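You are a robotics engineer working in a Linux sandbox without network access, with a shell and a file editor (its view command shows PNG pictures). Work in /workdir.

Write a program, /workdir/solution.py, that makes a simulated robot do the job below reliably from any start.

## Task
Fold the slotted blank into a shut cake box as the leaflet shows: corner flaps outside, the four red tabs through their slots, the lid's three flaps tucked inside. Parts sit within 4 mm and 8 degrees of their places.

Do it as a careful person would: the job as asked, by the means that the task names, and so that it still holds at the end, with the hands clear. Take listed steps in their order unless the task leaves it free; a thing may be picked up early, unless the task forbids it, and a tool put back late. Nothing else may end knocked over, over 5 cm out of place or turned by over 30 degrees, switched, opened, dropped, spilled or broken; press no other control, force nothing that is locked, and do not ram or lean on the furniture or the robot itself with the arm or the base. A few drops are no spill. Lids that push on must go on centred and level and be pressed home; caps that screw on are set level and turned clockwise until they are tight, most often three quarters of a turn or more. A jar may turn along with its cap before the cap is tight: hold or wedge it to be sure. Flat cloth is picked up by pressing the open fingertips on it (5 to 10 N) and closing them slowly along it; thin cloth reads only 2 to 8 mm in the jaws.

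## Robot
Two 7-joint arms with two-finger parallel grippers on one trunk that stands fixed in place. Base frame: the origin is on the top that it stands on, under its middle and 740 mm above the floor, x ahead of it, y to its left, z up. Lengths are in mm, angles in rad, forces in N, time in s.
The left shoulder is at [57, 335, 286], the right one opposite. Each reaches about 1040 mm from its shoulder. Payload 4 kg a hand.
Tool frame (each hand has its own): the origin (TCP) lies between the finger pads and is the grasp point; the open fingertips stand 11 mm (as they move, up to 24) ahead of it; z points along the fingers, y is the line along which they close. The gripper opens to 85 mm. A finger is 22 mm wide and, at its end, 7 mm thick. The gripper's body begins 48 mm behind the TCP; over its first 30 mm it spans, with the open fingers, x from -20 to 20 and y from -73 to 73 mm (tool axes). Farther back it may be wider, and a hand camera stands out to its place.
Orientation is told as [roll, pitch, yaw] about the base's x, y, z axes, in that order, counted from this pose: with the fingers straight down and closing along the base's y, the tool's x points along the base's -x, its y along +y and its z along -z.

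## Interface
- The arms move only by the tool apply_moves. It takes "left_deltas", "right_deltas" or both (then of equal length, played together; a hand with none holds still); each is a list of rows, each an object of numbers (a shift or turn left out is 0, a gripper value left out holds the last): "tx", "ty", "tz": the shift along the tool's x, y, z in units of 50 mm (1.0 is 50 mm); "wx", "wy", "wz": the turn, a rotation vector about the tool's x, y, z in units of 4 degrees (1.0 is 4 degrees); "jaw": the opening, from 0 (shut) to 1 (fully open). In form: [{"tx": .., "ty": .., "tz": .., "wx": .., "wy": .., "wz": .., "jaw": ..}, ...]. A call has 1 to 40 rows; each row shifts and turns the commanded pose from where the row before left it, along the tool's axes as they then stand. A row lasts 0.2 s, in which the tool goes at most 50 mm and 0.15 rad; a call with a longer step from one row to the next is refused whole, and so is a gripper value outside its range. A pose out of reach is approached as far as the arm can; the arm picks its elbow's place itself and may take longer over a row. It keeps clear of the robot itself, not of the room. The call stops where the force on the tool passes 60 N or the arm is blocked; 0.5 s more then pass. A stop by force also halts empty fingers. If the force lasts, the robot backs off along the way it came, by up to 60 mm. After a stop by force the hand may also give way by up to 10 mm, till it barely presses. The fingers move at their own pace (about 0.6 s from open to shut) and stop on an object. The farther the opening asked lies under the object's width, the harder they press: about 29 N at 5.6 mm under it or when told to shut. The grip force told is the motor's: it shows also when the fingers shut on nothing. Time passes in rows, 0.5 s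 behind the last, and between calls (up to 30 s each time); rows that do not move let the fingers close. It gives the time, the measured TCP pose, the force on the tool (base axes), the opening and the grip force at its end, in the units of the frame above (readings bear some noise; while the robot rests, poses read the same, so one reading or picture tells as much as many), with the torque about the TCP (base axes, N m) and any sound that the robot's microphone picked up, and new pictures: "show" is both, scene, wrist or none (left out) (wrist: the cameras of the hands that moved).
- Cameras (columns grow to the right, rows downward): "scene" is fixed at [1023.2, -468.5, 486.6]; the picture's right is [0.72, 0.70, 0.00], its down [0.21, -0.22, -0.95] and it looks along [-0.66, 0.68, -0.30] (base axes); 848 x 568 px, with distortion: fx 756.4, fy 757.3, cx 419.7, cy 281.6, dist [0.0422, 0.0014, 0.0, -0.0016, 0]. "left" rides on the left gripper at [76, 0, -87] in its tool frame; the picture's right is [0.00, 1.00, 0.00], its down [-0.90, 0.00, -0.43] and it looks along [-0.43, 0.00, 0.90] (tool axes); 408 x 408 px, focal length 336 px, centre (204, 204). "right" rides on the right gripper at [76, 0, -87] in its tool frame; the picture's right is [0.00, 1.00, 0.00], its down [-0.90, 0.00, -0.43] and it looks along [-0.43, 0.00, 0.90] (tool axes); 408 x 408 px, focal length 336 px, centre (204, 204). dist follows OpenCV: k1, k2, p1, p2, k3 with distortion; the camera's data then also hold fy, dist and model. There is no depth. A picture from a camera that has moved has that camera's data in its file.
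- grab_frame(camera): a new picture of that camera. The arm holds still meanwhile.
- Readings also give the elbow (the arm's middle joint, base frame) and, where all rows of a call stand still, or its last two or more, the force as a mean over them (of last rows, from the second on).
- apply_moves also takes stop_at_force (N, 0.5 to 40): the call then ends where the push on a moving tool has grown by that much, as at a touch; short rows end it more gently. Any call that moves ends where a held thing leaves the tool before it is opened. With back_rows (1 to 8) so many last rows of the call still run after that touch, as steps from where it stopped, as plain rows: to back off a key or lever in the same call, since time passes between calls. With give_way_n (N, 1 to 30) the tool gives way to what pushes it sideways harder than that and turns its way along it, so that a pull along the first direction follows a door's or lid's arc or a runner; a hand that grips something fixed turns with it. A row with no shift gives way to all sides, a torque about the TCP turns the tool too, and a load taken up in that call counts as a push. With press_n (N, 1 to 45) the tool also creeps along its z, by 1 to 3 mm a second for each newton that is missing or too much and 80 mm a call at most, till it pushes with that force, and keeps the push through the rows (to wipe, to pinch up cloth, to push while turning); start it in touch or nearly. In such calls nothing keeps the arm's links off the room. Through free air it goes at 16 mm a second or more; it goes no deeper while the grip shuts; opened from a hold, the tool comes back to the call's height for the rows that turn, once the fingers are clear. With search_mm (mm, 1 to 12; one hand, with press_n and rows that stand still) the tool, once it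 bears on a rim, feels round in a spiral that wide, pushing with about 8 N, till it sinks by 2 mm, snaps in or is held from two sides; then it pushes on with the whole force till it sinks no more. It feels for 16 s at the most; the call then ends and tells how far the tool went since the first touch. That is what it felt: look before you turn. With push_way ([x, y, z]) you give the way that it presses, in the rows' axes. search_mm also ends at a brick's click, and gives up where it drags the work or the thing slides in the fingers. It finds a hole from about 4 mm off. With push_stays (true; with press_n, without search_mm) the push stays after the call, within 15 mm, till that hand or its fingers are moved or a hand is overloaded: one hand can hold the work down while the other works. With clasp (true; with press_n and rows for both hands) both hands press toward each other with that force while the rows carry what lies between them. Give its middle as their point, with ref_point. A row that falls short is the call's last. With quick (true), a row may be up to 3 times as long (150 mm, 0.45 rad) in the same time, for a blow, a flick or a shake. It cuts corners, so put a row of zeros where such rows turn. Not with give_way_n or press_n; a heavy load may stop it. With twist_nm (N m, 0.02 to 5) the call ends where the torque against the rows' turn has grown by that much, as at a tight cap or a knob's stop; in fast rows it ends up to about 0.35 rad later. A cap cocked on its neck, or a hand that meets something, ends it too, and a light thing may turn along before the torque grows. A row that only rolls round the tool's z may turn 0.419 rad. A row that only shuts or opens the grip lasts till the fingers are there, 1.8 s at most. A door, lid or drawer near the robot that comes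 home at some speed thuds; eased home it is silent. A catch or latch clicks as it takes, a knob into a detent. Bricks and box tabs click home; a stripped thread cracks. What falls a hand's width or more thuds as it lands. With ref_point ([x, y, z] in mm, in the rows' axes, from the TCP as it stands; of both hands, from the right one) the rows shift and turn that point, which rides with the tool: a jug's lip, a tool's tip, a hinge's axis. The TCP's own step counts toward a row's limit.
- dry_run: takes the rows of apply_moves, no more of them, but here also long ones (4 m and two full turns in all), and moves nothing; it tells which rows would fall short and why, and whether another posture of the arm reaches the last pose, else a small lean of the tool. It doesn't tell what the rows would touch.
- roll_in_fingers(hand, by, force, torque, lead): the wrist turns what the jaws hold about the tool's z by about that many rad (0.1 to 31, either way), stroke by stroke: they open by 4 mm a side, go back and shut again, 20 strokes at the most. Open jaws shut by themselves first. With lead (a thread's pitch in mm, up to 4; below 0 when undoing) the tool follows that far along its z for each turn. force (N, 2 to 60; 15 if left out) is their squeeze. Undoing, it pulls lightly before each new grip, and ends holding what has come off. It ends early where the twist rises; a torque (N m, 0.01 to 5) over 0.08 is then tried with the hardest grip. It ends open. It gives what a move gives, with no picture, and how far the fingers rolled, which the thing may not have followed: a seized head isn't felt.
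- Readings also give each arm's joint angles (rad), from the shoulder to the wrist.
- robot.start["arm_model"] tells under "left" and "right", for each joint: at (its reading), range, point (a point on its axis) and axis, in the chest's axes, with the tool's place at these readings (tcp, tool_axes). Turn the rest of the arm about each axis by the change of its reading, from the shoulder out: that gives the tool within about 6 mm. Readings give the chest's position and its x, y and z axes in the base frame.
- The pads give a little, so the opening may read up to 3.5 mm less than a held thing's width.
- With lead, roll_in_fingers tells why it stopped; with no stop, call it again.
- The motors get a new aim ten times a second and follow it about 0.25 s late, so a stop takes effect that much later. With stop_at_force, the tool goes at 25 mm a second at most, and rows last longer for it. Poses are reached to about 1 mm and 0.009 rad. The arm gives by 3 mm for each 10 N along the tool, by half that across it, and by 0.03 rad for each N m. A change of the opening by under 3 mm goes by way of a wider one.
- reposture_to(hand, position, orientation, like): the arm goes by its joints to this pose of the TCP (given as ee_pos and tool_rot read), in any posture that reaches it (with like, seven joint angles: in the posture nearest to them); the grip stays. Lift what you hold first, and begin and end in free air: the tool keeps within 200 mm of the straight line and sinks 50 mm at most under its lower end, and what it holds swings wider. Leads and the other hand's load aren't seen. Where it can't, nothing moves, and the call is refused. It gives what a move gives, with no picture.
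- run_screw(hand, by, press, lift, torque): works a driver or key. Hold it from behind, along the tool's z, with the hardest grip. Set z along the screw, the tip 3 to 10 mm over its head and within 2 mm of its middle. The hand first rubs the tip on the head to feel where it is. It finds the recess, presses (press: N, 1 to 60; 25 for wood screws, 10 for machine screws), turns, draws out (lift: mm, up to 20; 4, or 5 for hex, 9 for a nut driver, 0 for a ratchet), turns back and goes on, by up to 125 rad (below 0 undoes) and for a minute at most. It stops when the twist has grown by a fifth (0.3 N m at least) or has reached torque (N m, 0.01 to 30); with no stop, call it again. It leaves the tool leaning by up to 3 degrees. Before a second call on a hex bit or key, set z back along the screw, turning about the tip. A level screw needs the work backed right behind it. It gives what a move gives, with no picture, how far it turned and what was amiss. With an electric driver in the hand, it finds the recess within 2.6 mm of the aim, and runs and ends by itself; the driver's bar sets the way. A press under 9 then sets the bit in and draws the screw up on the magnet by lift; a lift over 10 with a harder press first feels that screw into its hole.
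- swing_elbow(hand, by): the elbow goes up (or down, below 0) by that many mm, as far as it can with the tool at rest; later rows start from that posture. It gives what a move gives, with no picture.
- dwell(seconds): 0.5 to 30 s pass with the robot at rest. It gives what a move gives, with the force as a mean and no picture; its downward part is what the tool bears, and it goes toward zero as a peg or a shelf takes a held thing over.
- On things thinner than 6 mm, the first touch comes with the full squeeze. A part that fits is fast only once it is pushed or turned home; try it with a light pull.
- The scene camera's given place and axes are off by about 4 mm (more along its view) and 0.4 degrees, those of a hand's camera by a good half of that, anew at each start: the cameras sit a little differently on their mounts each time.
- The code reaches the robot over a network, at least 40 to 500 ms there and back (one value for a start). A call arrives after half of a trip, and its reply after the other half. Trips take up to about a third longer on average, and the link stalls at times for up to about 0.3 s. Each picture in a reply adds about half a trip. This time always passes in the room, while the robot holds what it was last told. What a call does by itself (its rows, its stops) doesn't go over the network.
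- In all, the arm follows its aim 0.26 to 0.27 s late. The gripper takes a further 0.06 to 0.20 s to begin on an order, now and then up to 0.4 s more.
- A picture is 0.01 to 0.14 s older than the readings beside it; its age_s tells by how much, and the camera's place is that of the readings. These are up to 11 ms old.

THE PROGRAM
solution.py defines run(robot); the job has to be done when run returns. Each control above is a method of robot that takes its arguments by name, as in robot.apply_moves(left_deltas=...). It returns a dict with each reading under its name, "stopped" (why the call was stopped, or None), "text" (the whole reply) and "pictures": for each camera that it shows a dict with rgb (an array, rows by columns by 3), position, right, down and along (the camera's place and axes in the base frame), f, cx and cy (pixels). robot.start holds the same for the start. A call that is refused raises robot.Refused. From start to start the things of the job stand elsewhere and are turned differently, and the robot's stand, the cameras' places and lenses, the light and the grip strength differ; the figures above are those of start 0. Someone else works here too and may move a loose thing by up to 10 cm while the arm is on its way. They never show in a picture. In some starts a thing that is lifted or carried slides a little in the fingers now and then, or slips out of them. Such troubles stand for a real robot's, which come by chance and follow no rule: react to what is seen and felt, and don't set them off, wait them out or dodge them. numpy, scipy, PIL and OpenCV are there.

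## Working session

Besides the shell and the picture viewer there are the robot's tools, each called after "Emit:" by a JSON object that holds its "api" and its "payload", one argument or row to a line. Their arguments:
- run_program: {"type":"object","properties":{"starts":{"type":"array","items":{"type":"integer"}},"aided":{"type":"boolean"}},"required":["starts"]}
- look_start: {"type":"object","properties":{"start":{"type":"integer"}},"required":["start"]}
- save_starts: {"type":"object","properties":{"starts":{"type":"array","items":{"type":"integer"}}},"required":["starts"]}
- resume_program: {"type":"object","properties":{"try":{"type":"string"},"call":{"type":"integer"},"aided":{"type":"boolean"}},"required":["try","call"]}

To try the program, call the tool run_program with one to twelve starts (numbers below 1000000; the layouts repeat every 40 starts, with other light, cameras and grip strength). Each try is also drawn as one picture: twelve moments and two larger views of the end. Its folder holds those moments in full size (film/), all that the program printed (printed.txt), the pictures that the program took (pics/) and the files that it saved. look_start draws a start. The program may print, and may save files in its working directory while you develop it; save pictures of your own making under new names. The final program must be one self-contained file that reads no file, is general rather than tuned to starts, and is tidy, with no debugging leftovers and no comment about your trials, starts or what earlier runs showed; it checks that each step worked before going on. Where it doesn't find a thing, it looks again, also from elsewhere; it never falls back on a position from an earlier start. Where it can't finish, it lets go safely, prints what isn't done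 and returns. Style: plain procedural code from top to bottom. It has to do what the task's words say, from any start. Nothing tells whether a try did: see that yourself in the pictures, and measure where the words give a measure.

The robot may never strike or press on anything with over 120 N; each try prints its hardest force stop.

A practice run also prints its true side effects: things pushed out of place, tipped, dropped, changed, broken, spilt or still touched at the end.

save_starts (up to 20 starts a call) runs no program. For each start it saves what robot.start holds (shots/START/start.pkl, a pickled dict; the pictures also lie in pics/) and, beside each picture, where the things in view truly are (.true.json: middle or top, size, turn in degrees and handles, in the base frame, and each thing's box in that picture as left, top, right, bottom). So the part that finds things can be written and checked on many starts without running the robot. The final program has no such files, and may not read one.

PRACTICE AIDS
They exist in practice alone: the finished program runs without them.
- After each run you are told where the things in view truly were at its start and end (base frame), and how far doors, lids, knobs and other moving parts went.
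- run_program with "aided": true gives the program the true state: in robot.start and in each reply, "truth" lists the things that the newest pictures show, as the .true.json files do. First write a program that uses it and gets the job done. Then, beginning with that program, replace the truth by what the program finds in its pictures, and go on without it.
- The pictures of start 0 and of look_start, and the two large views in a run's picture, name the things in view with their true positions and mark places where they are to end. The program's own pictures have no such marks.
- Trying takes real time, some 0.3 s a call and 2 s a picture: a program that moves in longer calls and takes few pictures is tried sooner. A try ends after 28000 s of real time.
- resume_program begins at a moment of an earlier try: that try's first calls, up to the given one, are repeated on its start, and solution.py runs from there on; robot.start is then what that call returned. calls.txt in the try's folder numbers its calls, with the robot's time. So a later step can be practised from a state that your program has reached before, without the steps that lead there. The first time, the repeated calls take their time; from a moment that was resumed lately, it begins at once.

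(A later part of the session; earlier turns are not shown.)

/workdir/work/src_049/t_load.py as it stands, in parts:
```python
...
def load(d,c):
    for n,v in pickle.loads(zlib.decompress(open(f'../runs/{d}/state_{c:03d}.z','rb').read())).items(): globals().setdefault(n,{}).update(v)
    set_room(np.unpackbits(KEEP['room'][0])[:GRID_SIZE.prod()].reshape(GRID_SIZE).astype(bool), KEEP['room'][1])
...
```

Emit:
{"api": "run_program", "payload": {
  "starts": [1123,1163,1087,1041,1044,1046,1049,1061],
  "aided": true
}}

```text
start 1123: the program ran to its end; ended at 154 s after 30 calls; force stops 0; side effects: none; picture: runs/051_start1123/film.png
truly, at the start (base frame, mm): sturdy cake box middle [231.0, -322.0, 1.0], turned -139.0 degrees; green staff t-shirt middle [328.0, 176.0, 44.0], its own corners (two of the hem, then the upper outer ends) [[268.0, 104.0, 4.0], [322.0, 197.0, 2.0], [363.0, 28.0, 12.0], [237.0, 170.0, 1.0]], the middle of its top edge [429.0, 232.0, 5.0], 12% lying open; sturdy cake box tuck flap middle [401.0, -515.0, 4.0], turned to 16.0 degrees (shut 90.0, open 0.0); sturdy cake box right dust flap middle [290.0, -521.0, 6.0], turned to 14.0 degrees (shut 90.0, open 0.0); sturdy cake box lid middle [355.0, -463.0, 1.0], turned to -0.0 degrees (shut 90.0, open 0.0); sturdy cake box left dust flap middle [421.0, -406.0, 6.0], turned to 14.0 degrees (shut 90.0, open 0.0); sturdy cake box back wall middle [293.0, -393.0, 1.0], turned to -0.0 degrees (shut 90.0, open 0.0); sturdy cake box back left corner flap middle [356.0, -336.0, 3.0], turned to 10.0 degrees (shut 90.0, open 0.0); cake box leaflet middle [501.0, -217.0, 133.0], turned -54.0 degrees; sturdy cake box right wall middle [154.0, -390.0, 9.0], turned to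 14.0 degrees (shut 90.0, open 0.0); sturdy cake box left wall middle [308.0, -254.0, 9.0], turned to 14.0 degrees (shut 90.0, open 0.0)
truly, at the end (base frame, mm): sturdy cake box middle [231.0, -322.0, 1.0], turned -139.0 degrees; green staff t-shirt middle [328.0, 176.0, 44.0], its own corners (two of the hem, then the upper outer ends) [[268.0, 104.0, 4.0], [322.0, 197.0, 2.0], [363.0, 28.0, 12.0], [237.0, 170.0, 1.0]], the middle of its top edge [429.0, 232.0, 5.0], 12% lying open; cake box leaflet middle [501.0, -217.0, 133.0], turned -54.0 degrees; sturdy cake box left wall middle [308.0, -254.0, 9.0], turned to 14.0 degrees (shut 90.0, open 0.0); sturdy cake box front left tab middle [258.0, -193.0, 12.0], turned to 16.0 degrees (shut 84.0, open 0.0); sturdy cake box back left corner flap middle [356.0, -336.0, 3.0], turned to 10.0 degrees (shut 90.0, open 0.0); sturdy cake box front left corner flap middle [233.0, -197.0, 10.0], turned to 10.0 degrees (shut 90.0, open 0.0); sturdy cake box back wall middle [293.0, -393.0, 1.0], turned to -0.0 degrees (shut 90.0, open 0.0); sturdy cake box front wall middle [169.0, -252.0, 8.0], turned to 12.0 degrees (shut 90.0, open 0.0); sturdy cake box left dust flap middle [421.0, -406.0, 6.0], turned to 14.0 degrees (shut 90.0, open 0.0); sturdy cake box right wall middle [154.0, -390.0, 9.0], turned to 14.0 degrees (shut 90.0, open 0.0); sturdy cake box lid middle [355.0, -463.0, 1.0], turned to -0.0 degrees (shut 90.0, open 0.0); sturdy cake box back right corner flap middle [229.0, -448.0, 3.0], turned to 10.0 degrees (shut 90.0, open 0.0); sturdy cake box front right corner flap middle [106.0, -309.0, 10.0], turned to 10.0 degrees (shut 90.0, open 0.0); sturdy cake box back right tab middle [205.0, -452.0, 8.0],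 turned to 16.0 degrees (shut 84.0, open 0.0); sturdy cake box right dust flap middle [290.0, -521.0, 6.0], turned to 14.0 degrees (shut 90.0, open 0.0)
truly, parts that move: sturdy cake box tuck flap turns from 90 (shut) to 0 (open) degrees: 16 at the start, 16 to 16 on the way, 16 at the end; sturdy cake box right dust flap turns from 90 (shut) to 0 (open) degrees: 14 at the start, 14 to 14 on the way, 14 at the end; sturdy cake box lid turns from 90 (shut) to 0 (open) degrees: -0 at the start, -0 to -0 on the way, -0 at the end; sturdy cake box left dust flap turns from 90 (shut) to 0 (open) degrees: 14 at the start, 14 to 14 on the way, 14 at the end; sturdy cake box back wall turns from 90 (shut) to 0 (open) degrees: -0 at the start, -0 to -0 on the way, -0 at the end; sturdy cake box back left corner flap turns from 90 (shut) to 0 (open) degrees: 10 at the start, 10 to 10 on the way, 10 at the end; sturdy cake box right wall turns from 90 (shut) to 0 (open) degrees: 14 at the start, 14 to 14 on the way, 14 at the end; sturdy cake box left wall turns from 90 (shut) to 0 (open) degrees: 14 at the start, 14 to 14 on the way, 14 at the end
Not done. Still to be folded: front wall, back wall, lid, tuck flap, left wall, left dust flap, front left corner flap, front left tab, back left corner flap, back left tab, right wall, right dust flap, front right corner flap, front right tab, back right corner flap, back right tab.
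 30  154 end t0 fw12 bw0 l0 tf16 lw15 ldf15 flcf9 flt17 blcf9 blt16 rw14 rdf14 frcf10 frt16 brcf11 brt16

start 1163: the program ran to its end; ended at 175 s after 31 calls; force stops 0; side effects: none; picture: runs/051_start1163/film.png
truly, at the start (base frame, mm): sturdy cake box middle [231.0, -322.0, 1.0], turned -139.0 degrees; green staff t-shirt middle [328.0, 176.0, 44.0], its own corners (two of the hem, then the upper outer ends) [[268.0, 104.0, 4.0], [322.0, 197.0, 2.0], [363.0, 28.0, 12.0], [237.0, 170.0, 1.0]], the middle of its top edge [429.0, 232.0, 5.0], 12% lying open; sturdy cake box tuck flap middle [401.0, -515.0, 4.0], turned to 16.0 degrees (shut 90.0, open 0.0); sturdy cake box right dust flap middle [290.0, -521.0, 6.0], turned to 14.0 degrees (shut 90.0, open 0.0); sturdy cake box lid middle [355.0, -463.0, 1.0], turned to -0.0 degrees (shut 90.0, open 0.0); sturdy cake box left dust flap middle [421.0, -406.0, 6.0], turned to 14.0 degrees (shut 90.0, open 0.0); sturdy cake box back wall middle [293.0, -393.0, 1.0], turned to -0.0 degrees (shut 90.0, open 0.0); sturdy cake box back right corner flap middle [229.0, -448.0, 3.0], turned to 10.0 degrees (shut 90.0, open 0.0); sturdy cake box back left corner flap middle [356.0, -336.0, 3.0], turned to 10.0 degrees (shut 90.0, open 0.0); sturdy cake box back left tab middle [363.0, -313.0, 8.0], turned to 16.0 degrees (shut 84.0, open 0.0); cake box leaflet middle [501.0, -217.0, 133.0], turned -54.0 degrees; sturdy cake box right wall middle [154.0, -390.0, 9.0], turned to 14.0 degrees (shut 90.0, open 0.0)
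truly, at the end (base frame, mm): sturdy cake box middle [231.0, -322.0, 1.0], turned -139.0 degrees; green staff t-shirt middle [328.0, 176.0, 44.0], its own corners (two of the hem, then the upper outer ends) [[268.0, 104.0, 4.0], [322.0, 197.0, 2.0], [363.0, 28.0, 12.0], [237.0, 170.0, 1.0]], the middle of its top edge [429.0, 232.0, 5.0], 12% lying open; cake box leaflet middle [501.0, -217.0, 133.0], turned -54.0 degrees; sturdy cake box left wall middle [308.0, -254.0, 9.0], turned to 14.0 degrees (shut 90.0, open 0.0); sturdy cake box back left tab middle [363.0, -313.0, 8.0], turned to 16.0 degrees (shut 84.0, open 0.0); sturdy cake box front left tab middle [258.0, -193.0, 12.0], turned to 16.0 degrees (shut 84.0, open 0.0); sturdy cake box back left corner flap middle [356.0, -336.0, 3.0], turned to 10.0 degrees (shut 90.0, open 0.0); sturdy cake box front left corner flap middle [233.0, -197.0, 10.0], turned to 10.0 degrees (shut 90.0, open 0.0); sturdy cake box back wall middle [293.0, -393.0, 1.0], turned to -0.0 degrees (shut 90.0, open 0.0); sturdy cake box front wall middle [169.0, -252.0, 8.0], turned to 12.0 degrees (shut 90.0, open 0.0); sturdy cake box left dust flap middle [421.0, -406.0, 6.0], turned to 14.0 degrees (shut 90.0, open 0.0); sturdy cake box right wall middle [154.0, -390.0, 9.0], turned to 14.0 degrees (shut 90.0, open 0.0); sturdy cake box lid middle [355.0, -463.0, 1.0], turned to -0.0 degrees (shut 90.0, open 0.0); sturdy cake box back right corner flap middle [229.0, -448.0, 3.0], turned to 10.0 degrees (shut 90.0, open 0.0); sturdy cake box front right corner flap middle [106.0, -309.0, 10.0], turned to 10.0 degrees (shut 90.0, open 0.0); sturdy cake box back right tab middle [205.0, -452.0, 8.0], turned to 16.0 degrees (shut 84.0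, open 0.0)
truly, parts that move: sturdy cake box tuck flap turns from 90 (shut) to 0 (open) degrees: 16 at the start, 16 to 16 on the way, 16 at the end; sturdy cake box right dust flap turns from 90 (shut) to 0 (open) degrees: 14 at the start, 14 to 14 on the way, 14 at the end; sturdy cake box lid turns from 90 (shut) to 0 (open) degrees: -0 at the start, -0 to -0 on the way, -0 at the end; sturdy cake box left dust flap turns from 90 (shut) to 0 (open) degrees: 14 at the start, 14 to 14 on the way, 14 at the end; sturdy cake box back wall turns from 90 (shut) to 0 (open) degrees: -0 at the start, -0 to -0 on the way, -0 at the end; sturdy cake box back right corner flap turns from 90 (shut) to 0 (open) degrees: 10 at the start, 10 to 10 on the way, 10 at the end; sturdy cake box back left corner flap turns from 90 (shut) to 0 (open) degrees: 10 at the start, 10 to 10 on the way, 10 at the end; sturdy cake box back left tab turns from 84 (shut) to 0 (open) degrees: 16 at the start, 16 to 16 on the way, 16 at the end
Not done. Still to be folded: front wall, back wall, lid, tuck flap, left wall, left dust flap, front left corner flap, front left tab, back left corner flap, back left tab, right wall, right dust flap, front right corner flap, front right tab, back right corner flap, back right tab.
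 31  175 end t0 fw12 bw0 l0 tf16 lw15 ldf15 flcf9 flt16 blcf9 blt16 rw14 rdf15 frcf10 frt16 brcf10 brt16

start 1087: the program ran to its end; ended at 114 s after 21 calls; force stops 0; side effects: none; picture: runs/051_start1087/film.png
truly, at the start (base frame, mm): sturdy cake box middle [214.0, -290.0, 1.0], turned 49.0 degrees; green staff t-shirt middle [328.0, 176.0, 44.0], its own corners (two of the hem, then the upper outer ends) [[268.0, 104.0, 4.0], [322.0, 197.0, 2.0], [363.0, 28.0, 12.0], [237.0, 170.0, 1.0]], the middle of its top edge [429.0, 232.0, 5.0], 12% lying open; sturdy cake box front left corner flap middle [227.0, -414.0, 10.0], turned to 10.0 degrees (shut 90.0, open 0.0); sturdy cake box front left tab middle [203.0, -421.0, 12.0], turned to 16.0 degrees (shut 84.0, open 0.0); sturdy cake box front wall middle [284.0, -351.0, 8.0], turned to 12.0 degrees (shut 90.0, open 0.0); cake box leaflet middle [590.0, -264.0, 133.0], turned -47.0 degrees; sturdy cake box front right corner flap middle [339.0, -287.0, 10.0], turned to 10.0 degrees (shut 90.0, open 0.0); sturdy cake box front right tab middle [342.0, -262.0, 12.0], turned to 16.0 degrees (shut 84.0, open 0.0)
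truly, at the end (base frame, mm): sturdy cake box middle [214.0, -290.0, 1.0], turned 49.0 degrees; green staff t-shirt middle [328.0, 176.0, 44.0], its own corners (two of the hem, then the upper outer ends) [[268.0, 104.0, 4.0], [322.0, 197.0, 2.0], [363.0, 28.0, 12.0], [237.0, 170.0, 1.0]], the middle of its top edge [429.0, 232.0, 5.0], 12% lying open; sturdy cake box front right tab middle [342.0, -262.0, 12.0], turned to 16.0 degrees (shut 84.0, open 0.0); sturdy cake box front right corner flap middle [339.0, -287.0, 10.0], turned to 10.0 degrees (shut 90.0, open 0.0); sturdy cake box right wall middle [281.0, -213.0, 9.0], turned to 14.0 degrees (shut 90.0, open 0.0); sturdy cake box front wall middle [284.0, -351.0, 8.0], turned to 12.0 degrees (shut 90.0, open 0.0); sturdy cake box back right tab middle [223.0, -157.0, 8.0], turned to 16.0 degrees (shut 84.0, open 0.0); cake box leaflet middle [590.0, -264.0, 133.0], turned -47.0 degrees; sturdy cake box back right corner flap middle [200.0, -165.0, 3.0], turned to 10.0 degrees (shut 90.0, open 0.0); sturdy cake box front left corner flap middle [227.0, -414.0, 10.0], turned to 10.0 degrees (shut 90.0, open 0.0); sturdy cake box front left tab middle [203.0, -421.0, 12.0], turned to 16.0 degrees (shut 84.0, open 0.0); sturdy cake box back wall middle [143.0, -227.0, 1.0], turned to -0.0 degrees (shut 90.0, open 0.0); sturdy cake box left wall middle [146.0, -367.0, 9.0], turned to 14.0 degrees (shut 90.0, open 0.0); sturdy cake box back left corner flap middle [88.0, -292.0, 3.0], turned to 10.0 degrees (shut 90.0, open 0.0); sturdy cake box right dust flap middle [129.0, -100.0, 6.0], turned to 14.0 degrees (shut 90.0, open 0.0); sturdy cake box lid middle [72.0, -166.0, 1.0], turned to -0.0 degrees (shut 90.0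, open 0.0)
truly, parts that move: sturdy cake box front left corner flap turns from 90 (shut) to 0 (open) degrees: 10 at the start, 10 to 10 on the way, 10 at the end; sturdy cake box front left tab turns from 84 (shut) to 0 (open) degrees: 16 at the start, 16 to 16 on the way, 16 at the end; sturdy cake box front wall turns from 90 (shut) to 0 (open) degrees: 12 at the start, 12 to 12 on the way, 12 at the end; sturdy cake box front right corner flap turns from 90 (shut) to 0 (open) degrees: 10 at the start, 10 to 10 on the way, 10 at the end; sturdy cake box front right tab turns from 84 (shut) to 0 (open) degrees: 16 at the start, 16 to 16 on the way, 16 at the end; sturdy cake box back right tab turns from 84 (shut) to 0 (open) degrees: 16 at the start, 16 to 16 on the way, 16 at the end; sturdy cake box right dust flap turns from 90 (shut) to 0 (open) degrees: 14 at the start, 14 to 14 on the way, 14 at the end; sturdy cake box right wall turns from 90 (shut) to 0 (open) degrees: 14 at the start, 14 to 14 on the way, 14 at the end
Not done. Still to be folded: front wall, back wall, lid, tuck flap, left wall, left dust flap, front left corner flap, front left tab, back left corner flap, back left tab, right wall, right dust flap, front right corner flap, front right tab, back right corner flap, back right tab.
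 21  113 end t0 fw12 bw0 l0 tf16 lw14 ldf14 flcf10 flt16 blcf10 blt16 rw14 rdf14 frcf10 frt16 brcf10 brt16

start 1041: the program ran to its end; ended at 149 s after 25 calls; force stops 0; side effects: none; picture: runs/051_start1041/film.png
truly, at the start (base frame, mm): sturdy cake box middle [237.0, -346.0, 1.0], turned -128.0 degrees; sturdy cake box tuck flap middle [439.0, -506.0, 4.0], turned to 16.0 degrees (shut 90.0, open 0.0); sturdy cake box lid middle [385.0, -463.0, 1.0], turned to -0.0 degrees (shut 90.0, open 0.0); sturdy cake box right dust flap middle [331.0, -531.0, 6.0], turned to 14.0 degrees (shut 90.0, open 0.0); sturdy cake box left dust flap middle [439.0, -395.0, 6.0], turned to 14.0 degrees (shut 90.0, open 0.0); green staff t-shirt middle [399.0, 176.0, 44.0], its own corners (two of the hem, then the upper outer ends) [[338.0, 104.0, 4.0], [393.0, 197.0, 2.0], [433.0, 28.0, 12.0], [308.0, 170.0, 1.0]], the middle of its top edge [500.0, 232.0, 5.0], 12% lying open; sturdy cake box back wall middle [312.0, -405.0, 1.0], turned to -0.0 degrees (shut 90.0, open 0.0); sturdy cake box back right corner flap middle [258.0, -470.0, 3.0], turned to 10.0 degrees (shut 90.0, open 0.0); sturdy cake box back left corner flap middle [363.0, -337.0, 3.0], turned to 10.0 degrees (shut 90.0, open 0.0); sturdy cake box back right tab middle [235.0, -479.0, 8.0], turned to 16.0 degrees (shut 84.0, open 0.0); sturdy cake box back left tab middle [366.0, -313.0, 8.0], turned to 16.0 degrees (shut 84.0, open 0.0); cake box leaflet middle [625.0, -225.0, 133.0], turned -44.0 degrees; sturdy cake box right wall middle [174.0, -426.0, 9.0], turned to 14.0 degrees (shut 90.0, open 0.0); sturdy cake box left wall middle [301.0, -266.0, 9.0], turned to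 14.0 degrees (shut 90.0, open 0.0)
truly, at the end (base frame, mm): sturdy cake box middle [237.0, -346.0, 1.0], turned -128.0 degrees; sturdy cake box left wall middle [301.0, -266.0, 9.0], turned to 14.0 degrees (shut 90.0, open 0.0); green staff t-shirt middle [399.0, 176.0, 44.0], its own corners (two of the hem, then the upper outer ends) [[338.0, 104.0, 4.0], [393.0, 197.0, 2.0], [433.0, 28.0, 12.0], [308.0, 170.0, 1.0]], the middle of its top edge [500.0, 232.0, 5.0], 12% lying open; sturdy cake box back left tab middle [366.0, -313.0, 8.0], turned to 16.0 degrees (shut 84.0, open 0.0); sturdy cake box front left tab middle [241.0, -215.0, 12.0], turned to 16.0 degrees (shut 84.0, open 0.0); sturdy cake box back left corner flap middle [363.0, -337.0, 3.0], turned to 10.0 degrees (shut 90.0, open 0.0); sturdy cake box front left corner flap middle [218.0, -222.0, 10.0], turned to 10.0 degrees (shut 90.0, open 0.0); sturdy cake box back wall middle [312.0, -405.0, 1.0], turned to -0.0 degrees (shut 90.0, open 0.0); sturdy cake box front wall middle [164.0, -288.0, 8.0], turned to 12.0 degrees (shut 90.0, open 0.0); cake box leaflet middle [625.0, -225.0, 133.0], turned -44.0 degrees; sturdy cake box lid middle [385.0, -463.0, 1.0], turned to -0.0 degrees (shut 90.0, open 0.0); sturdy cake box right wall middle [174.0, -426.0, 9.0], turned to 14.0 degrees (shut 90.0, open 0.0); sturdy cake box back right corner flap middle [258.0, -470.0, 3.0], turned to 10.0 degrees (shut 90.0, open 0.0); sturdy cake box front right corner flap middle [113.0, -355.0, 10.0], turned to 10.0 degrees (shut 90.0, open 0.0); sturdy cake box back right tab middle [235.0, -479.0, 8.0], turned to 16.0 degrees (shut 84.0, open 0.0); sturdy cake box front right tab middle [110.0, -380.0,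 12.0], turned to 16.0 degrees (shut 84.0, open 0.0)
truly, parts that move: sturdy cake box tuck flap turns from 90 (shut) to 0 (open) degrees: 16 at the start, 16 to 16 on the way, 16 at the end; sturdy cake box lid turns from 90 (shut) to 0 (open) degrees: -0 at the start, -0 to -0 on the way, -0 at the end; sturdy cake box right dust flap turns from 90 (shut) to 0 (open) degrees: 14 at the start, 14 to 14 on the way, 14 at the end; sturdy cake box left dust flap turns from 90 (shut) to 0 (open) degrees: 14 at the start, 14 to 14 on the way, 14 at the end; sturdy cake box back wall turns from 90 (shut) to 0 (open) degrees: -0 at the start, -0 to -0 on the way, -0 at the end; sturdy cake box back right corner flap turns from 90 (shut) to 0 (open) degrees: 10 at the start, 10 to 10 on the way, 10 at the end; sturdy cake box back left corner flap turns from 90 (shut) to 0 (open) degrees: 10 at the start, 10 to 10 on the way, 10 at the end; sturdy cake box back right tab turns from 84 (shut) to 0 (open) degrees: 16 at the start, 16 to 16 on the way, 16 at the end
Not done. Still to be folded: front wall, back wall, lid, tuck flap, left wall, left dust flap, front left corner flap, front left tab, back left corner flap, back left tab, right wall, right dust flap, front right corner flap, front right tab, back right corner flap, back right tab.
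 25  149 end t0 fw12 bw0 l0 tf15 lw14 ldf15 flcf10 flt16 blcf10 blt16 rw14 rdf14 frcf10 frt16 brcf10 brt16

start 1044: the program ran to its end; ended at 108 s after 21 calls; force stops 0; side effects: none; picture: runs/051_start1044/film.png
truly, at the start (base frame, mm): sturdy cake box middle [318.0, -418.0, 1.0], turned 62.0 degrees; sturdy cake box front left corner flap middle [360.0, -536.0, 10.0], turned to 10.0 degrees (shut 90.0, open 0.0); sturdy cake box front wall middle [400.0, -461.0, 8.0], turned to 12.0 degrees (shut 90.0, open 0.0); sturdy cake box front left tab middle [338.0, -548.0, 12.0], turned to 16.0 degrees (shut 84.0, open 0.0); sturdy cake box left wall middle [270.0, -508.0, 9.0], turned to 14.0 degrees (shut 90.0, open 0.0); sturdy cake box front right corner flap middle [439.0, -386.0, 10.0], turned to 10.0 degrees (shut 90.0, open 0.0); sturdy cake box front right tab middle [437.0, -361.0, 12.0], turned to 16.0 degrees (shut 84.0, open 0.0); sturdy cake box right wall middle [366.0, -327.0, 9.0], turned to 14.0 degrees (shut 90.0, open 0.0); sturdy cake box back left corner flap middle [196.0, -449.0, 3.0], turned to 10.0 degrees (shut 90.0, open 0.0); sturdy cake box back wall middle [235.0, -373.0, 1.0], turned to -0.0 degrees (shut 90.0, open 0.0); green staff t-shirt middle [434.0, 141.0, 44.0], its own corners (two of the hem, then the upper outer ends) [[374.0, 69.0, 4.0], [428.0, 162.0, 2.0], [469.0, -7.0, 12.0], [343.0, 134.0, 1.0]], the middle of its top edge [535.0, 196.0, 5.0], 12% lying open; sturdy cake box back right tab middle [297.0, -287.0, 8.0], turned to 16.0 degrees (shut 84.0, open 0.0); sturdy cake box back right corner flap middle [275.0, -299.0, 3.0], turned to 10.0 degrees (shut 90.0, open 0.0); sturdy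 cake box left dust flap middle [111.0, -406.0, 6.0], turned to 14.0 degrees (shut 90.0, open 0.0); sturdy cake box lid middle [152.0, -329.0, 1.0], turned to -0.0 degrees (shut 90.0, open 0.0); cake box leaflet middle [639.0, -227.0, 133.0], turned -39.0 degrees
truly, at the end (base frame, mm): sturdy cake box middle [318.0, -418.0, 1.0], turned 62.0 degrees; green staff t-shirt middle [434.0, 141.0, 44.0], its own corners (two of the hem, then the upper outer ends) [[374.0, 69.0, 4.0], [428.0, 162.0, 2.0], [469.0, -7.0, 12.0], [343.0, 134.0, 1.0]], the middle of its top edge [535.0, 196.0, 5.0], 12% lying open; sturdy cake box back right tab middle [297.0, -287.0, 8.0], turned to 16.0 degrees (shut 84.0, open 0.0); sturdy cake box right wall middle [366.0, -327.0, 9.0], turned to 14.0 degrees (shut 90.0, open 0.0); sturdy cake box back right corner flap middle [275.0, -299.0, 3.0], turned to 10.0 degrees (shut 90.0, open 0.0); sturdy cake box right dust flap middle [193.0, -252.0, 6.0], turned to 14.0 degrees (shut 90.0, open 0.0); sturdy cake box back wall middle [235.0, -373.0, 1.0], turned to -0.0 degrees (shut 90.0, open 0.0); sturdy cake box lid middle [152.0, -329.0, 1.0], turned to -0.0 degrees (shut 90.0, open 0.0); sturdy cake box front wall middle [400.0, -461.0, 8.0], turned to 12.0 degrees (shut 90.0, open 0.0); sturdy cake box back left corner flap middle [196.0, -449.0, 3.0], turned to 10.0 degrees (shut 90.0, open 0.0); cake box leaflet middle [639.0, -227.0, 133.0], turned -39.0 degrees; sturdy cake box tuck flap middle [91.0, -296.0, 4.0], turned to 16.0 degrees (shut 90.0, open 0.0); sturdy cake box back left tab middle [197.0, -473.0, 8.0], turned to 16.0 degrees (shut 84.0, open 0.0); sturdy cake box left wall middle [270.0, -508.0, 9.0], turned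 to 14.0 degrees (shut 90.0, open 0.0); sturdy cake box left dust flap middle [111.0, -406.0, 6.0], turned to 14.0 degrees (shut 90.0, open 0.0); sturdy cake box front left corner flap middle [360.0, -536.0, 10.0], turned to 10.0 degrees (shut 90.0, open 0.0)
truly, parts that move: sturdy cake box front left corner flap turns from 90 (shut) to 0 (open) degrees: 10 at the start, 10 to 10 on the way, 10 at the end; sturdy cake box front wall turns from 90 (shut) to 0 (open) degrees: 12 at the start, 12 to 12 on the way, 12 at the end; sturdy cake box front left tab turns from 84 (shut) to 0 (open) degrees: 16 at the start, 16 to 16 on the way, 16 at the end; sturdy cake box left wall turns from 90 (shut) to 0 (open) degrees: 14 at the start, 14 to 14 on the way, 14 at the end; sturdy cake box front right corner flap turns from 90 (shut) to 0 (open) degrees: 10 at the start, 10 to 10 on the way, 10 at the end; sturdy cake box front right tab turns from 84 (shut) to 0 (open) degrees: 16 at the start, 16 to 16 on the way, 16 at the end; sturdy cake box right wall turns from 90 (shut) to 0 (open) degrees: 14 at the start, 14 to 14 on the way, 14 at the end; sturdy cake box back left corner flap turns from 90 (shut) to 0 (open) degrees: 10 at the start, 10 to 10 on the way, 10 at the end
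Not done. Still to be folded: front wall, back wall, lid, tuck flap, left wall, left dust flap, front left corner flap, front left tab, back left corner flap, back left tab, right wall, right dust flap, front right corner flap, front right tab, back right corner flap, back right tab.
 21  108 end t0 fw12 bw0 l0 tf16 lw14 ldf15 flcf10 flt16 blcf11 blt16 rw14 rdf14 frcf10 frt16 brcf10 brt16

start 1046: the program ran to its end; ended at 108 s after 23 calls; force stops 0; side effects: none; picture: runs/051_start1046/film.png
truly, at the start (base frame, mm): sturdy cake box middle [249.0, -323.0, 1.0], turned -114.0 degrees; sturdy cake box right dust flap middle [386.0, -478.0, 6.0], turned to 14.0 degrees (shut 90.0, open 0.0); sturdy cake box tuck flap middle [484.0, -427.0, 4.0], turned to 16.0 degrees (shut 90.0, open 0.0); green staff t-shirt middle [399.0, 176.0, 44.0], its own corners (two of the hem, then the upper outer ends) [[338.0, 104.0, 4.0], [393.0, 197.0, 2.0], [433.0, 28.0, 12.0], [308.0, 170.0, 1.0]], the middle of its top edge [500.0, 232.0, 5.0], 12% lying open; sturdy cake box lid middle [421.0, -399.0, 1.0], turned to -0.0 degrees (shut 90.0, open 0.0); sturdy cake box left dust flap middle [456.0, -320.0, 6.0], turned to 14.0 degrees (shut 90.0, open 0.0); sturdy cake box back wall middle [335.0, -361.0, 1.0], turned to -0.0 degrees (shut 90.0, open 0.0); sturdy cake box back left corner flap middle [369.0, -283.0, 3.0], turned to 10.0 degrees (shut 90.0, open 0.0); cake box leaflet middle [637.0, -259.0, 133.0], turned -49.0 degrees; sturdy cake box right wall middle [208.0, -416.0, 9.0], turned to 14.0 degrees (shut 90.0, open 0.0); sturdy cake box left wall middle [290.0, -229.0, 9.0], turned to 14.0 degrees (shut 90.0, open 0.0); sturdy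 cake box front wall middle [164.0, -285.0, 8.0], turned to 12.0 degrees (shut 90.0, open 0.0); sturdy cake box front left corner flap middle [199.0, -208.0, 10.0], turned to 10.0 degrees (shut 90.0, open 0.0)
truly, at the end (base frame, mm): sturdy cake box middle [249.0, -323.0, 1.0], turned -114.0 degrees; green staff t-shirt middle [399.0, 176.0, 44.0], its own corners (two of the hem, then the upper outer ends) [[338.0, 104.0, 4.0], [393.0, 197.0, 2.0], [433.0, 28.0, 12.0], [308.0, 170.0, 1.0]], the middle of its top edge [500.0, 232.0, 5.0], 12% lying open; sturdy cake box left wall middle [290.0, -229.0, 9.0], turned to 14.0 degrees (shut 90.0, open 0.0); sturdy cake box back left corner flap middle [369.0, -283.0, 3.0], turned to 10.0 degrees (shut 90.0, open 0.0); sturdy cake box front left tab middle [220.0, -194.0, 12.0], turned to 16.0 degrees (shut 84.0, open 0.0); sturdy cake box back wall middle [335.0, -361.0, 1.0], turned to -0.0 degrees (shut 90.0, open 0.0); sturdy cake box front left corner flap middle [199.0, -208.0, 10.0], turned to 10.0 degrees (shut 90.0, open 0.0); sturdy cake box left dust flap middle [456.0, -320.0, 6.0], turned to 14.0 degrees (shut 90.0, open 0.0); sturdy cake box front wall middle [164.0, -285.0, 8.0], turned to 12.0 degrees (shut 90.0, open 0.0); sturdy cake box lid middle [421.0, -399.0, 1.0], turned to -0.0 degrees (shut 90.0, open 0.0); sturdy cake box back right corner flap middle [300.0, -438.0, 3.0], turned to 10.0 degrees (shut 90.0, open 0.0); sturdy cake box right wall middle [208.0, -416.0, 9.0], turned to 14.0 degrees (shut 90.0, open 0.0); sturdy cake box back right tab middle [280.0, -452.0, 8.0], turned to 16.0 degrees (shut 84.0, open 0.0); sturdy cake box front right corner flap middle [130.0, -363.0, 10.0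], turned to 10.0 degrees (shut 90.0, open 0.0); sturdy cake box front right tab middle [134.0, -387.0, 12.0], turned to 16.0 degrees (shut 84.0, open 0.0); sturdy cake box right dust flap middle [386.0, -478.0, 6.0], turned to 14.0 degrees (shut 90.0, open 0.0)
truly, parts that move: sturdy cake box right dust flap turns from 90 (shut) to 0 (open) degrees: 14 at the start, 14 to 14 on the way, 14 at the end; sturdy cake box tuck flap turns from 90 (shut) to 0 (open) degrees: 16 at the start, 16 to 16 on the way, 16 at the end; sturdy cake box lid turns from 90 (shut) to 0 (open) degrees: -0 at the start, -0 to -0 on the way, -0 at the end; sturdy cake box left dust flap turns from 90 (shut) to 0 (open) degrees: 14 at the start, 14 to 14 on the way, 14 at the end; sturdy cake box back wall turns from 90 (shut) to 0 (open) degrees: -0 at the start, -0 to -0 on the way, -0 at the end; sturdy cake box back left corner flap turns from 90 (shut) to 0 (open) degrees: 10 at the start, 10 to 10 on the way, 10 at the end; sturdy cake box right wall turns from 90 (shut) to 0 (open) degrees: 14 at the start, 14 to 14 on the way, 14 at the end; sturdy cake box left wall turns from 90 (shut) to 0 (open) degrees: 14 at the start, 14 to 14 on the way, 14 at the end
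Not done. Still to be folded: front wall, back wall, lid, tuck flap, left wall, left dust flap, front left corner flap, front left tab, back left corner flap, back left tab, right wall, right dust flap, front right corner flap, front right tab, back right corner flap, back right tab.
 23  107 end t0 fw13 bw0 l0 tf16 lw14 ldf14 flcf9 flt16 blcf10 blt16 rw14 rdf15 frcf11 frt16 brcf10 brt16

start 1049: the program ran to its end; ended at 173 s after 28 calls; force stops 0; side effects: none; picture: runs/051_start1049/film.png
truly, at the start (base frame, mm): sturdy cake box middle [184.0, -228.0, 1.0], turned 172.0 degrees; green staff t-shirt middle [328.0, 247.0, 44.0], its own corners (two of the hem, then the upper outer ends) [[268.0, 175.0, 4.0], [322.0, 268.0, 2.0], [363.0, 99.0, 12.0], [237.0, 240.0, 1.0]], the middle of its top edge [429.0, 302.0, 5.0], 12% lying open; sturdy cake box left dust flap middle [242.0, -427.0, 6.0], turned to 14.0 degrees (shut 90.0, open 0.0); sturdy cake box back left tab middle [277.0, -323.0, 8.0], turned to 16.0 degrees (shut 84.0, open 0.0); sturdy cake box back left corner flap middle [254.0, -332.0, 3.0], turned to 10.0 degrees (shut 90.0, open 0.0); sturdy cake box lid middle [157.0, -414.0, 1.0], turned to -0.0 degrees (shut 90.0, open 0.0)
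truly, at the end (base frame, mm): sturdy cake box middle [184.0, -228.0, 1.0], turned 172.0 degrees; green staff t-shirt middle [328.0, 247.0, 44.0], its own corners (two of the hem, then the upper outer ends) [[268.0, 175.0, 4.0], [322.0, 268.0, 2.0], [363.0, 99.0, 12.0], [237.0, 240.0, 1.0]], the middle of its top edge [429.0, 302.0, 5.0], 12% lying open; sturdy cake box left wall middle [285.0, -243.0, 9.0], turned to 14.0 degrees (shut 90.0, open 0.0); sturdy cake box back left tab middle [277.0, -323.0, 8.0], turned to 16.0 degrees (shut 84.0, open 0.0); sturdy cake box front left tab middle [300.0, -166.0, 12.0], turned to 16.0 degrees (shut 84.0, open 0.0); sturdy cake box front left corner flap middle [281.0, -149.0, 10.0], turned to 10.0 degrees (shut 90.0, open 0.0); sturdy cake box back left corner flap middle [254.0, -332.0, 3.0], turned to 10.0 degrees (shut 90.0, open 0.0); cake box leaflet middle [549.0, -169.0, 133.0], turned -37.0 degrees; sturdy cake box front wall middle [198.0, -135.0, 8.0], turned to 12.0 degrees (shut 90.0, open 0.0); sturdy cake box back wall middle [170.0, -321.0, 1.0], turned to -0.0 degrees (shut 90.0, open 0.0); sturdy cake box left dust flap middle [242.0, -427.0, 6.0], turned to 14.0 degrees (shut 90.0, open 0.0); sturdy cake box lid middle [157.0, -414.0, 1.0], turned to -0.0 degrees (shut 90.0, open 0.0); sturdy cake box right wall middle [83.0, -213.0, 9.0], turned to 14.0 degrees (shut 90.0, open 0.0); sturdy cake box front right corner flap middle [114.0, -124.0, 10.0], turned to 10.0 degrees (shut 90.0, open 0.0); sturdy cake box back right corner flap middle [87.0, -308.0, 3.0], turned to 10.0 degrees (shut 90.0, open 0.0); sturdy cake box front right tab middle [91.0, -135.0, 12.0], turned to 16.0 degrees (shut 84.0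, open 0.0)
truly, parts that move: sturdy cake box left dust flap turns from 90 (shut) to 0 (open) degrees: 14 at the start, 14 to 14 on the way, 14 at the end; sturdy cake box back left tab turns from 84 (shut) to 0 (open) degrees: 16 at the start, 16 to 16 on the way, 16 at the end; sturdy cake box back left corner flap turns from 90 (shut) to 0 (open) degrees: 10 at the start, 10 to 10 on the way, 10 at the end; sturdy cake box lid turns from 90 (shut) to 0 (open) degrees: -0 at the start, -0 to -0 on the way, -0 at the end; sturdy cake box left wall turns from 90 (shut) to 0 (open) degrees: 14 at the start, 14 to 14 on the way, 14 at the end; sturdy cake box front left tab turns from 84 (shut) to 0 (open) degrees: 16 at the start, 16 to 16 on the way, 16 at the end; sturdy cake box front left corner flap turns from 90 (shut) to 0 (open) degrees: 10 at the start, 10 to 10 on the way, 10 at the end; sturdy cake box front wall turns from 90 (shut) to 0 (open) degrees: 12 at the start, 12 to 12 on the way, 12 at the end
Not done. Still to be folded: front wall, back wall, lid, tuck flap, left wall, left dust flap, front left corner flap, front left tab, back left corner flap, back left tab, right wall, right dust flap, front right corner flap, front right tab, back right corner flap, back right tab.
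 28  173 end t0 fw12 bw0 l0 tf16 lw13 ldf14 flcf10 flt16 blcf9 blt16 rw14 rdf14 frcf11 frt16 brcf10 brt16

start 1061: the program ran to its end; ended at 103 s after 21 calls; force stops 0; side effects: none; picture: runs/051_start1061/film.png
truly, at the start (base frame, mm): sturdy cake box middle [272.0, -423.0, 1.0], turned 49.0 degrees; green staff t-shirt middle [399.0, 106.0, 44.0], its own corners (two of the hem, then the upper outer ends) [[338.0, 33.0, 4.0], [393.0, 126.0, 2.0], [433.0, -43.0, 12.0], [308.0, 99.0, 1.0]], the middle of its top edge [500.0, 161.0, 5.0], 12% lying open; sturdy cake box front wall middle [342.0, -484.0, 8.0], turned to 12.0 degrees (shut 90.0, open 0.0); sturdy cake box front right corner flap middle [397.0, -419.0, 10.0], turned to 10.0 degrees (shut 90.0, open 0.0); sturdy cake box front right tab middle [400.0, -394.0, 12.0], turned to 16.0 degrees (shut 84.0, open 0.0); sturdy cake box front left corner flap middle [286.0, -548.0, 10.0], turned to 10.0 degrees (shut 90.0, open 0.0); sturdy cake box front left tab middle [262.0, -554.0, 12.0], turned to 16.0 degrees (shut 84.0, open 0.0); cake box leaflet middle [592.0, -287.0, 133.0], turned -62.0 degrees; sturdy cake box right wall middle [338.0, -346.0, 9.0], turned to 14.0 degrees (shut 90.0, open 0.0); sturdy cake box left wall middle [205.0, -501.0, 9.0], turned to 14.0 degrees (shut 90.0, open 0.0); sturdy cake box back right tab middle [279.0, -291.0, 8.0], turned to 16.0 degrees (shut 84.0, open 0.0)
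truly, at the end (base frame, mm): sturdy cake box middle [272.0, -423.0, 1.0], turned 49.0 degrees; green staff t-shirt middle [399.0, 106.0, 44.0], its own corners (two of the hem, then the upper outer ends) [[338.0, 33.0, 4.0], [393.0, 126.0, 2.0], [433.0, -43.0, 12.0], [308.0, 99.0, 1.0]], the middle of its top edge [500.0, 161.0, 5.0], 12% lying open; sturdy cake box back right tab middle [279.0, -291.0, 8.0], turned to 16.0 degrees (shut 84.0, open 0.0); sturdy cake box right wall middle [338.0, -346.0, 9.0], turned to 14.0 degrees (shut 90.0, open 0.0); sturdy cake box back right corner flap middle [256.0, -298.0, 3.0], turned to 10.0 degrees (shut 90.0, open 0.0); sturdy cake box front right tab middle [400.0, -394.0, 12.0], turned to 16.0 degrees (shut 84.0, open 0.0); sturdy cake box right dust flap middle [185.0, -235.0, 6.0], turned to 14.0 degrees (shut 90.0, open 0.0); cake box leaflet middle [592.0, -287.0, 133.0], turned -62.0 degrees; sturdy cake box front right corner flap middle [397.0, -419.0, 10.0], turned to 10.0 degrees (shut 90.0, open 0.0); sturdy cake box back wall middle [200.0, -362.0, 1.0], turned to -0.0 degrees (shut 90.0, open 0.0); sturdy cake box lid middle [129.0, -301.0, 1.0], turned to -0.0 degrees (shut 90.0, open 0.0); sturdy cake box front wall middle [342.0, -484.0, 8.0], turned to 12.0 degrees (shut 90.0, open 0.0); sturdy cake box back left corner flap middle [146.0, -427.0, 3.0], turned to 10.0 degrees (shut 90.0, open 0.0); sturdy cake box tuck flap middle [76.0, -255.0, 4.0], turned to 16.0 degrees (shut 90.0, open 0.0); sturdy cake box back left tab middle [142.0, -451.0, 8.0], turned to 16.0 degrees (shut 84.0, open 0.0); sturdy cake box left wall middle [205.0, -501.0, 9.0], turned to 14.0 degrees (shut 90.0, open 0.0)
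truly, parts that move: sturdy cake box front wall turns from 90 (shut) to 0 (open) degrees: 12 at the start, 12 to 12 on the way, 12 at the end; sturdy cake box front right corner flap turns from 90 (shut) to 0 (open) degrees: 10 at the start, 10 to 10 on the way, 10 at the end; sturdy cake box front right tab turns from 84 (shut) to 0 (open) degrees: 16 at the start, 16 to 16 on the way, 16 at the end; sturdy cake box front left corner flap turns from 90 (shut) to 0 (open) degrees: 10 at the start, 10 to 10 on the way, 10 at the end; sturdy cake box front left tab turns from 84 (shut) to 0 (open) degrees: 16 at the start, 16 to 16 on the way, 16 at the end; sturdy cake box right wall turns from 90 (shut) to 0 (open) degrees: 14 at the start, 14 to 14 on the way, 14 at the end; sturdy cake box left wall turns from 90 (shut) to 0 (open) degrees: 14 at the start, 14 to 14 on the way, 14 at the end; sturdy cake box back right tab turns from 84 (shut) to 0 (open) degrees: 16 at the start, 16 to 16 on the way, 16 at the end
Not done. Still to be folded: front wall, back wall, lid, tuck flap, left wall, left dust flap, front left corner flap, front left tab, back left corner flap, back left tab, right wall, right dust flap, front right corner flap, front right tab, back right corner flap, back right tab.
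 21  102 end t0 fw12 bw0 l0 tf16 lw15 ldf14 flcf10 flt16 blcf11 blt16 rw14 rdf14 frcf11 frt16 brcf10 brt16
```

```bash
cd /workdir/src; (python t25.py 051_start1123 051_start1163 051_start1087 051_start1041 051_start1044 051_start1046 051_start1049 051_start1061 > /tmp/c.txt 2>&1 &); sed -n 300,325p ../runs/049_start1005/calls.txt | cut -c1-150; cat ../runs/049_start1005/printed.txt | head; python - <<'E'
import cv2,numpy as np,glob
a=[cv2.imread(sorted(glob.glob(f'../runs/051_start{d}/map*.png'))[-1]) for d in (1123,1163,1087,1041,1044,1046,1049,1061,1123)]
a[-1]=cv2.imread('../runs/051_start1123/map2.png')
cv2.imwrite('../work/v.png',np.vstack([np.hstack(a[i:i+3]) for i in (0,3,6)]))
E
```

```text
300 958.1 s reposture_to
301 959.1 s apply_moves
302 963.7 s reposture_to
303 966.8 s reposture_to
304 969.4 s apply_moves
305 973.0 s reposture_to
306 973.1 s grab_frame
307 975.7 s apply_moves
308 976.8 s apply_moves
309 984.5 s apply_moves
310 986.2 s apply_moves
311 995.0 s reposture_to
312 996.0 s apply_moves
313 1012.1 s reposture_to
314 1013.1 s apply_moves
315 1024.4 s reposture_to
316 1025.4 s apply_moves
317 1029.5 s reposture_to
318 1030.5 s apply_moves
319 1032.0 s apply_moves
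320 1040.8 s reposture_to
321 1041.8 s apply_moves
322 1057.8 s reposture_to
323 1058.8 s apply_moves
324 1070.0 s reposture_to
325 1071.0 s apply_moves
Snag: the blank is not as it was
Snag: the blank was not found
Snag: the blank was not found
Snag: the blank was not found
Snag: the blank was not found
Snag: the right arm was stopped: stopped (right hand): the arm was blocked (arm near the robot's body); the commanded pose is now the measured one
Snag: the blank was not found
Snag: the blank was not found
Snag: the blank was not found
Snag: the blank was not found
```

View /workdir/work/v.png

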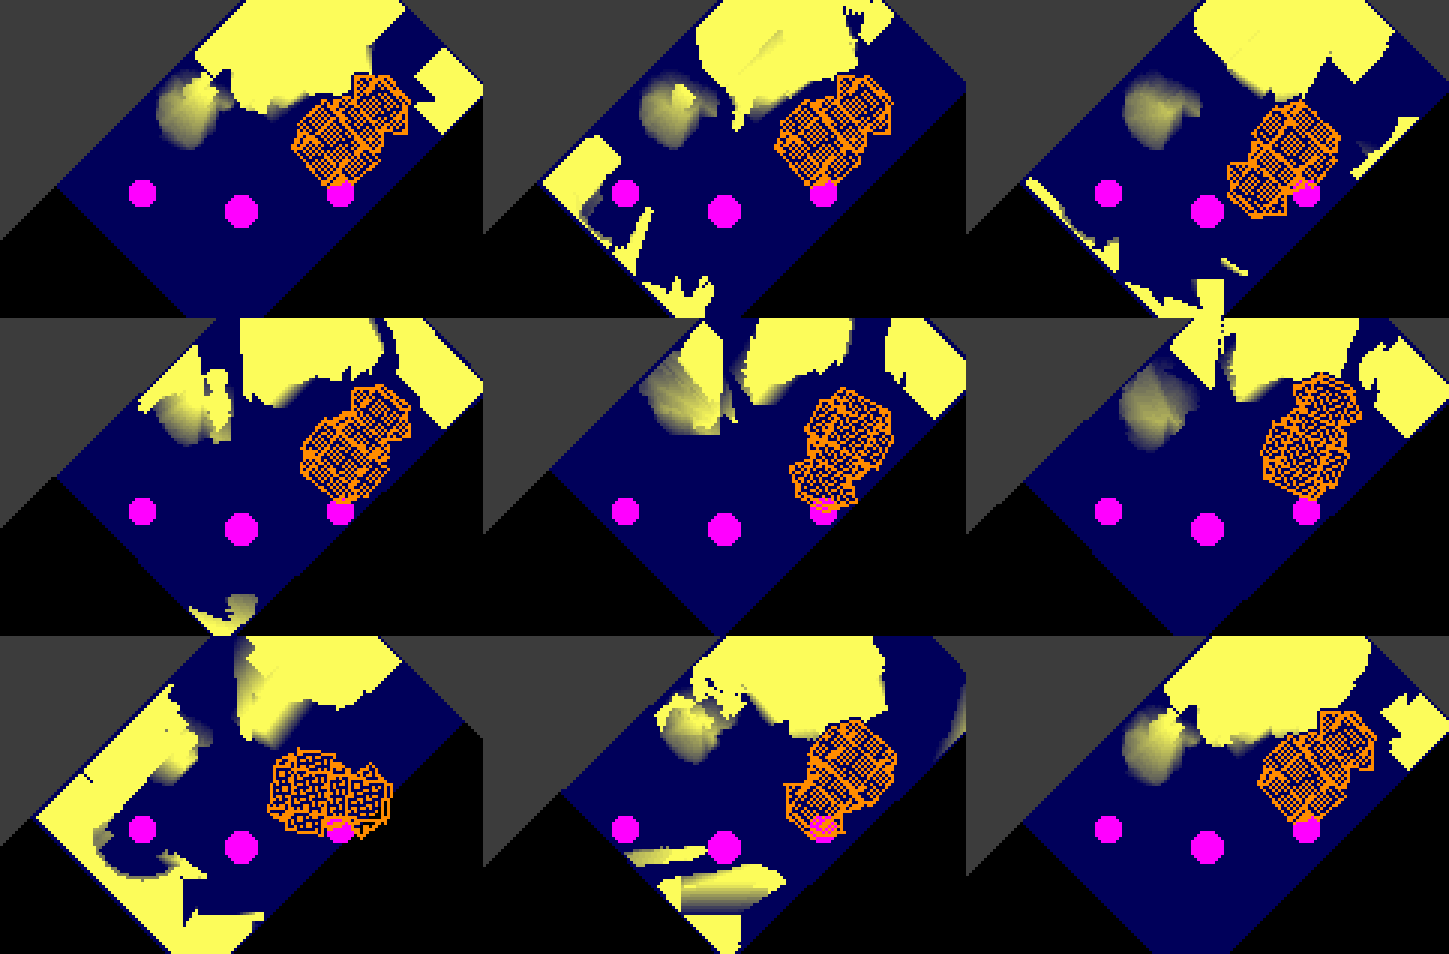

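```bash
cd /workdir/src; sed -n 225,299p ../runs/049_start1005/calls.txt | awk '{printf "%s:%s:%s ",$1,$2,substr($4,1,5)}'; echo; python - <<'E'
import json
for n in ('328_left','340_right','345_scene','346_left'):
    j=json.load(open(f'../runs/049_start1005/pics/{n}.json'));print(n,{k:v for k,v in j.items() if k in('time','call','age_s','t')},list(j)[:12])
E
ls ../runs/049_start1005/pics | grep png | sed -n '60,130p' | tr '\n' ' '; grep -v posture /tmp/c.txt
```

```text
225:764.1:apply 226:766.5:apply 227:767.5:apply 228:770.3:repos 229:773.6:repos 230:774.6:apply 231:783.4:apply 232:788.6:apply 233:789.4:apply 234:790.2:apply 235:791.0:apply 236:791.8:apply 237:792.6:apply 238:794.0:apply 239:795.0:apply 240:800.1:repos 241:802.0:repos 242:803.6:apply 243:804.5:apply 244:809.5:repos 245:809.6:grab_ 246:823.7:apply 247:830.2:repos 248:831.2:apply 249:834.3:apply 250:838.3:apply 251:840.3:apply 252:841.3:apply 253:849.5:repos 254:849.6:grab_ 255:852.1:apply 256:858.4:repos 257:859.4:apply 258:861.8:apply 259:862.8:apply 260:863.8:apply 261:865.0:apply 262:867.1:repos 263:869.2:repos 264:870.2:apply 265:879.0:apply 266:880.2:apply 267:881.0:apply 268:881.8:apply 269:882.5:apply 270:883.3:apply 271:884.1:apply 272:885.7:apply 273:886.7:apply 274:890.0:repos 275:894.0:repos 276:895.8:apply 277:896.8:apply 278:903.9:repos 279:904.0:grab_ 280:907.2:apply 281:910.4:repos 282:913.5:repos 283:915.8:repos 284:916.8:apply 285:919.3:apply 286:920.3:apply 287:921.3:apply 288:922.1:apply 289:924.9:repos 290:925.9:apply 291:934.7:apply 292:937.9:apply 293:938.9:apply 294:939.7:apply 295:941.5:apply 296:943.9:repos 297:947.4:repos 298:950.6:repos 299:955.1:repos 
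328_left {'age_s': 0.033} ['position', 'right', 'down', 'along', 'f', 'cx', 'cy', 'age_s']
340_right {'age_s': 0.043} ['position', 'right', 'down', 'along', 'f', 'cx', 'cy', 'age_s']
345_scene {'age_s': 0.024} ['position', 'right', 'down', 'along', 'f', 'cx', 'cy', 'fy', 'dist', 'model', 'age_s']
346_left {'age_s': 0.039} ['position', 'right', 'down', 'along', 'f', 'cx', 'cy', 'age_s']
1061_right.png 1063_right.png 1065_right.png 1067_scene.png 1068_left.png 106_left.png 1070_left.png 1074_left.png 1078_left.png 1080_right.png 1082_right.png 1085_right.png 1089_right.png 1091_scene.png 111_left.png 114_right.png 119_scene.png 121_left.png 127_right.png 130_right.png 134_left.png 137_scene.png 140_right.png 146_left.png 150_left.png 153_right.png 156_scene.png 159_right.png 165_left.png 169_left.png 172_right.png 175_scene.png 177_left.png 182_right.png 185_right.png 190_left.png 192_scene.png 194_left.png 199_right.png 203_right.png 207_left.png 209_scene.png 213_right.png 219_left.png 226_right.png 230_right.png 234_scene.png 238_right.png 244_left.png 247_left.png 251_right.png 254_scene.png 257_left.png 261_left.png 266_right.png 276_right.png 280_left.png 282_scene.png 285_left.png 289_left.png 291_scene.png 294_left.png 301_right.png 310_right.png 315_left.png 317_scene.png 322_right.png 328_left.png 340_right.png 345_scene.png 346_left.png 
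```

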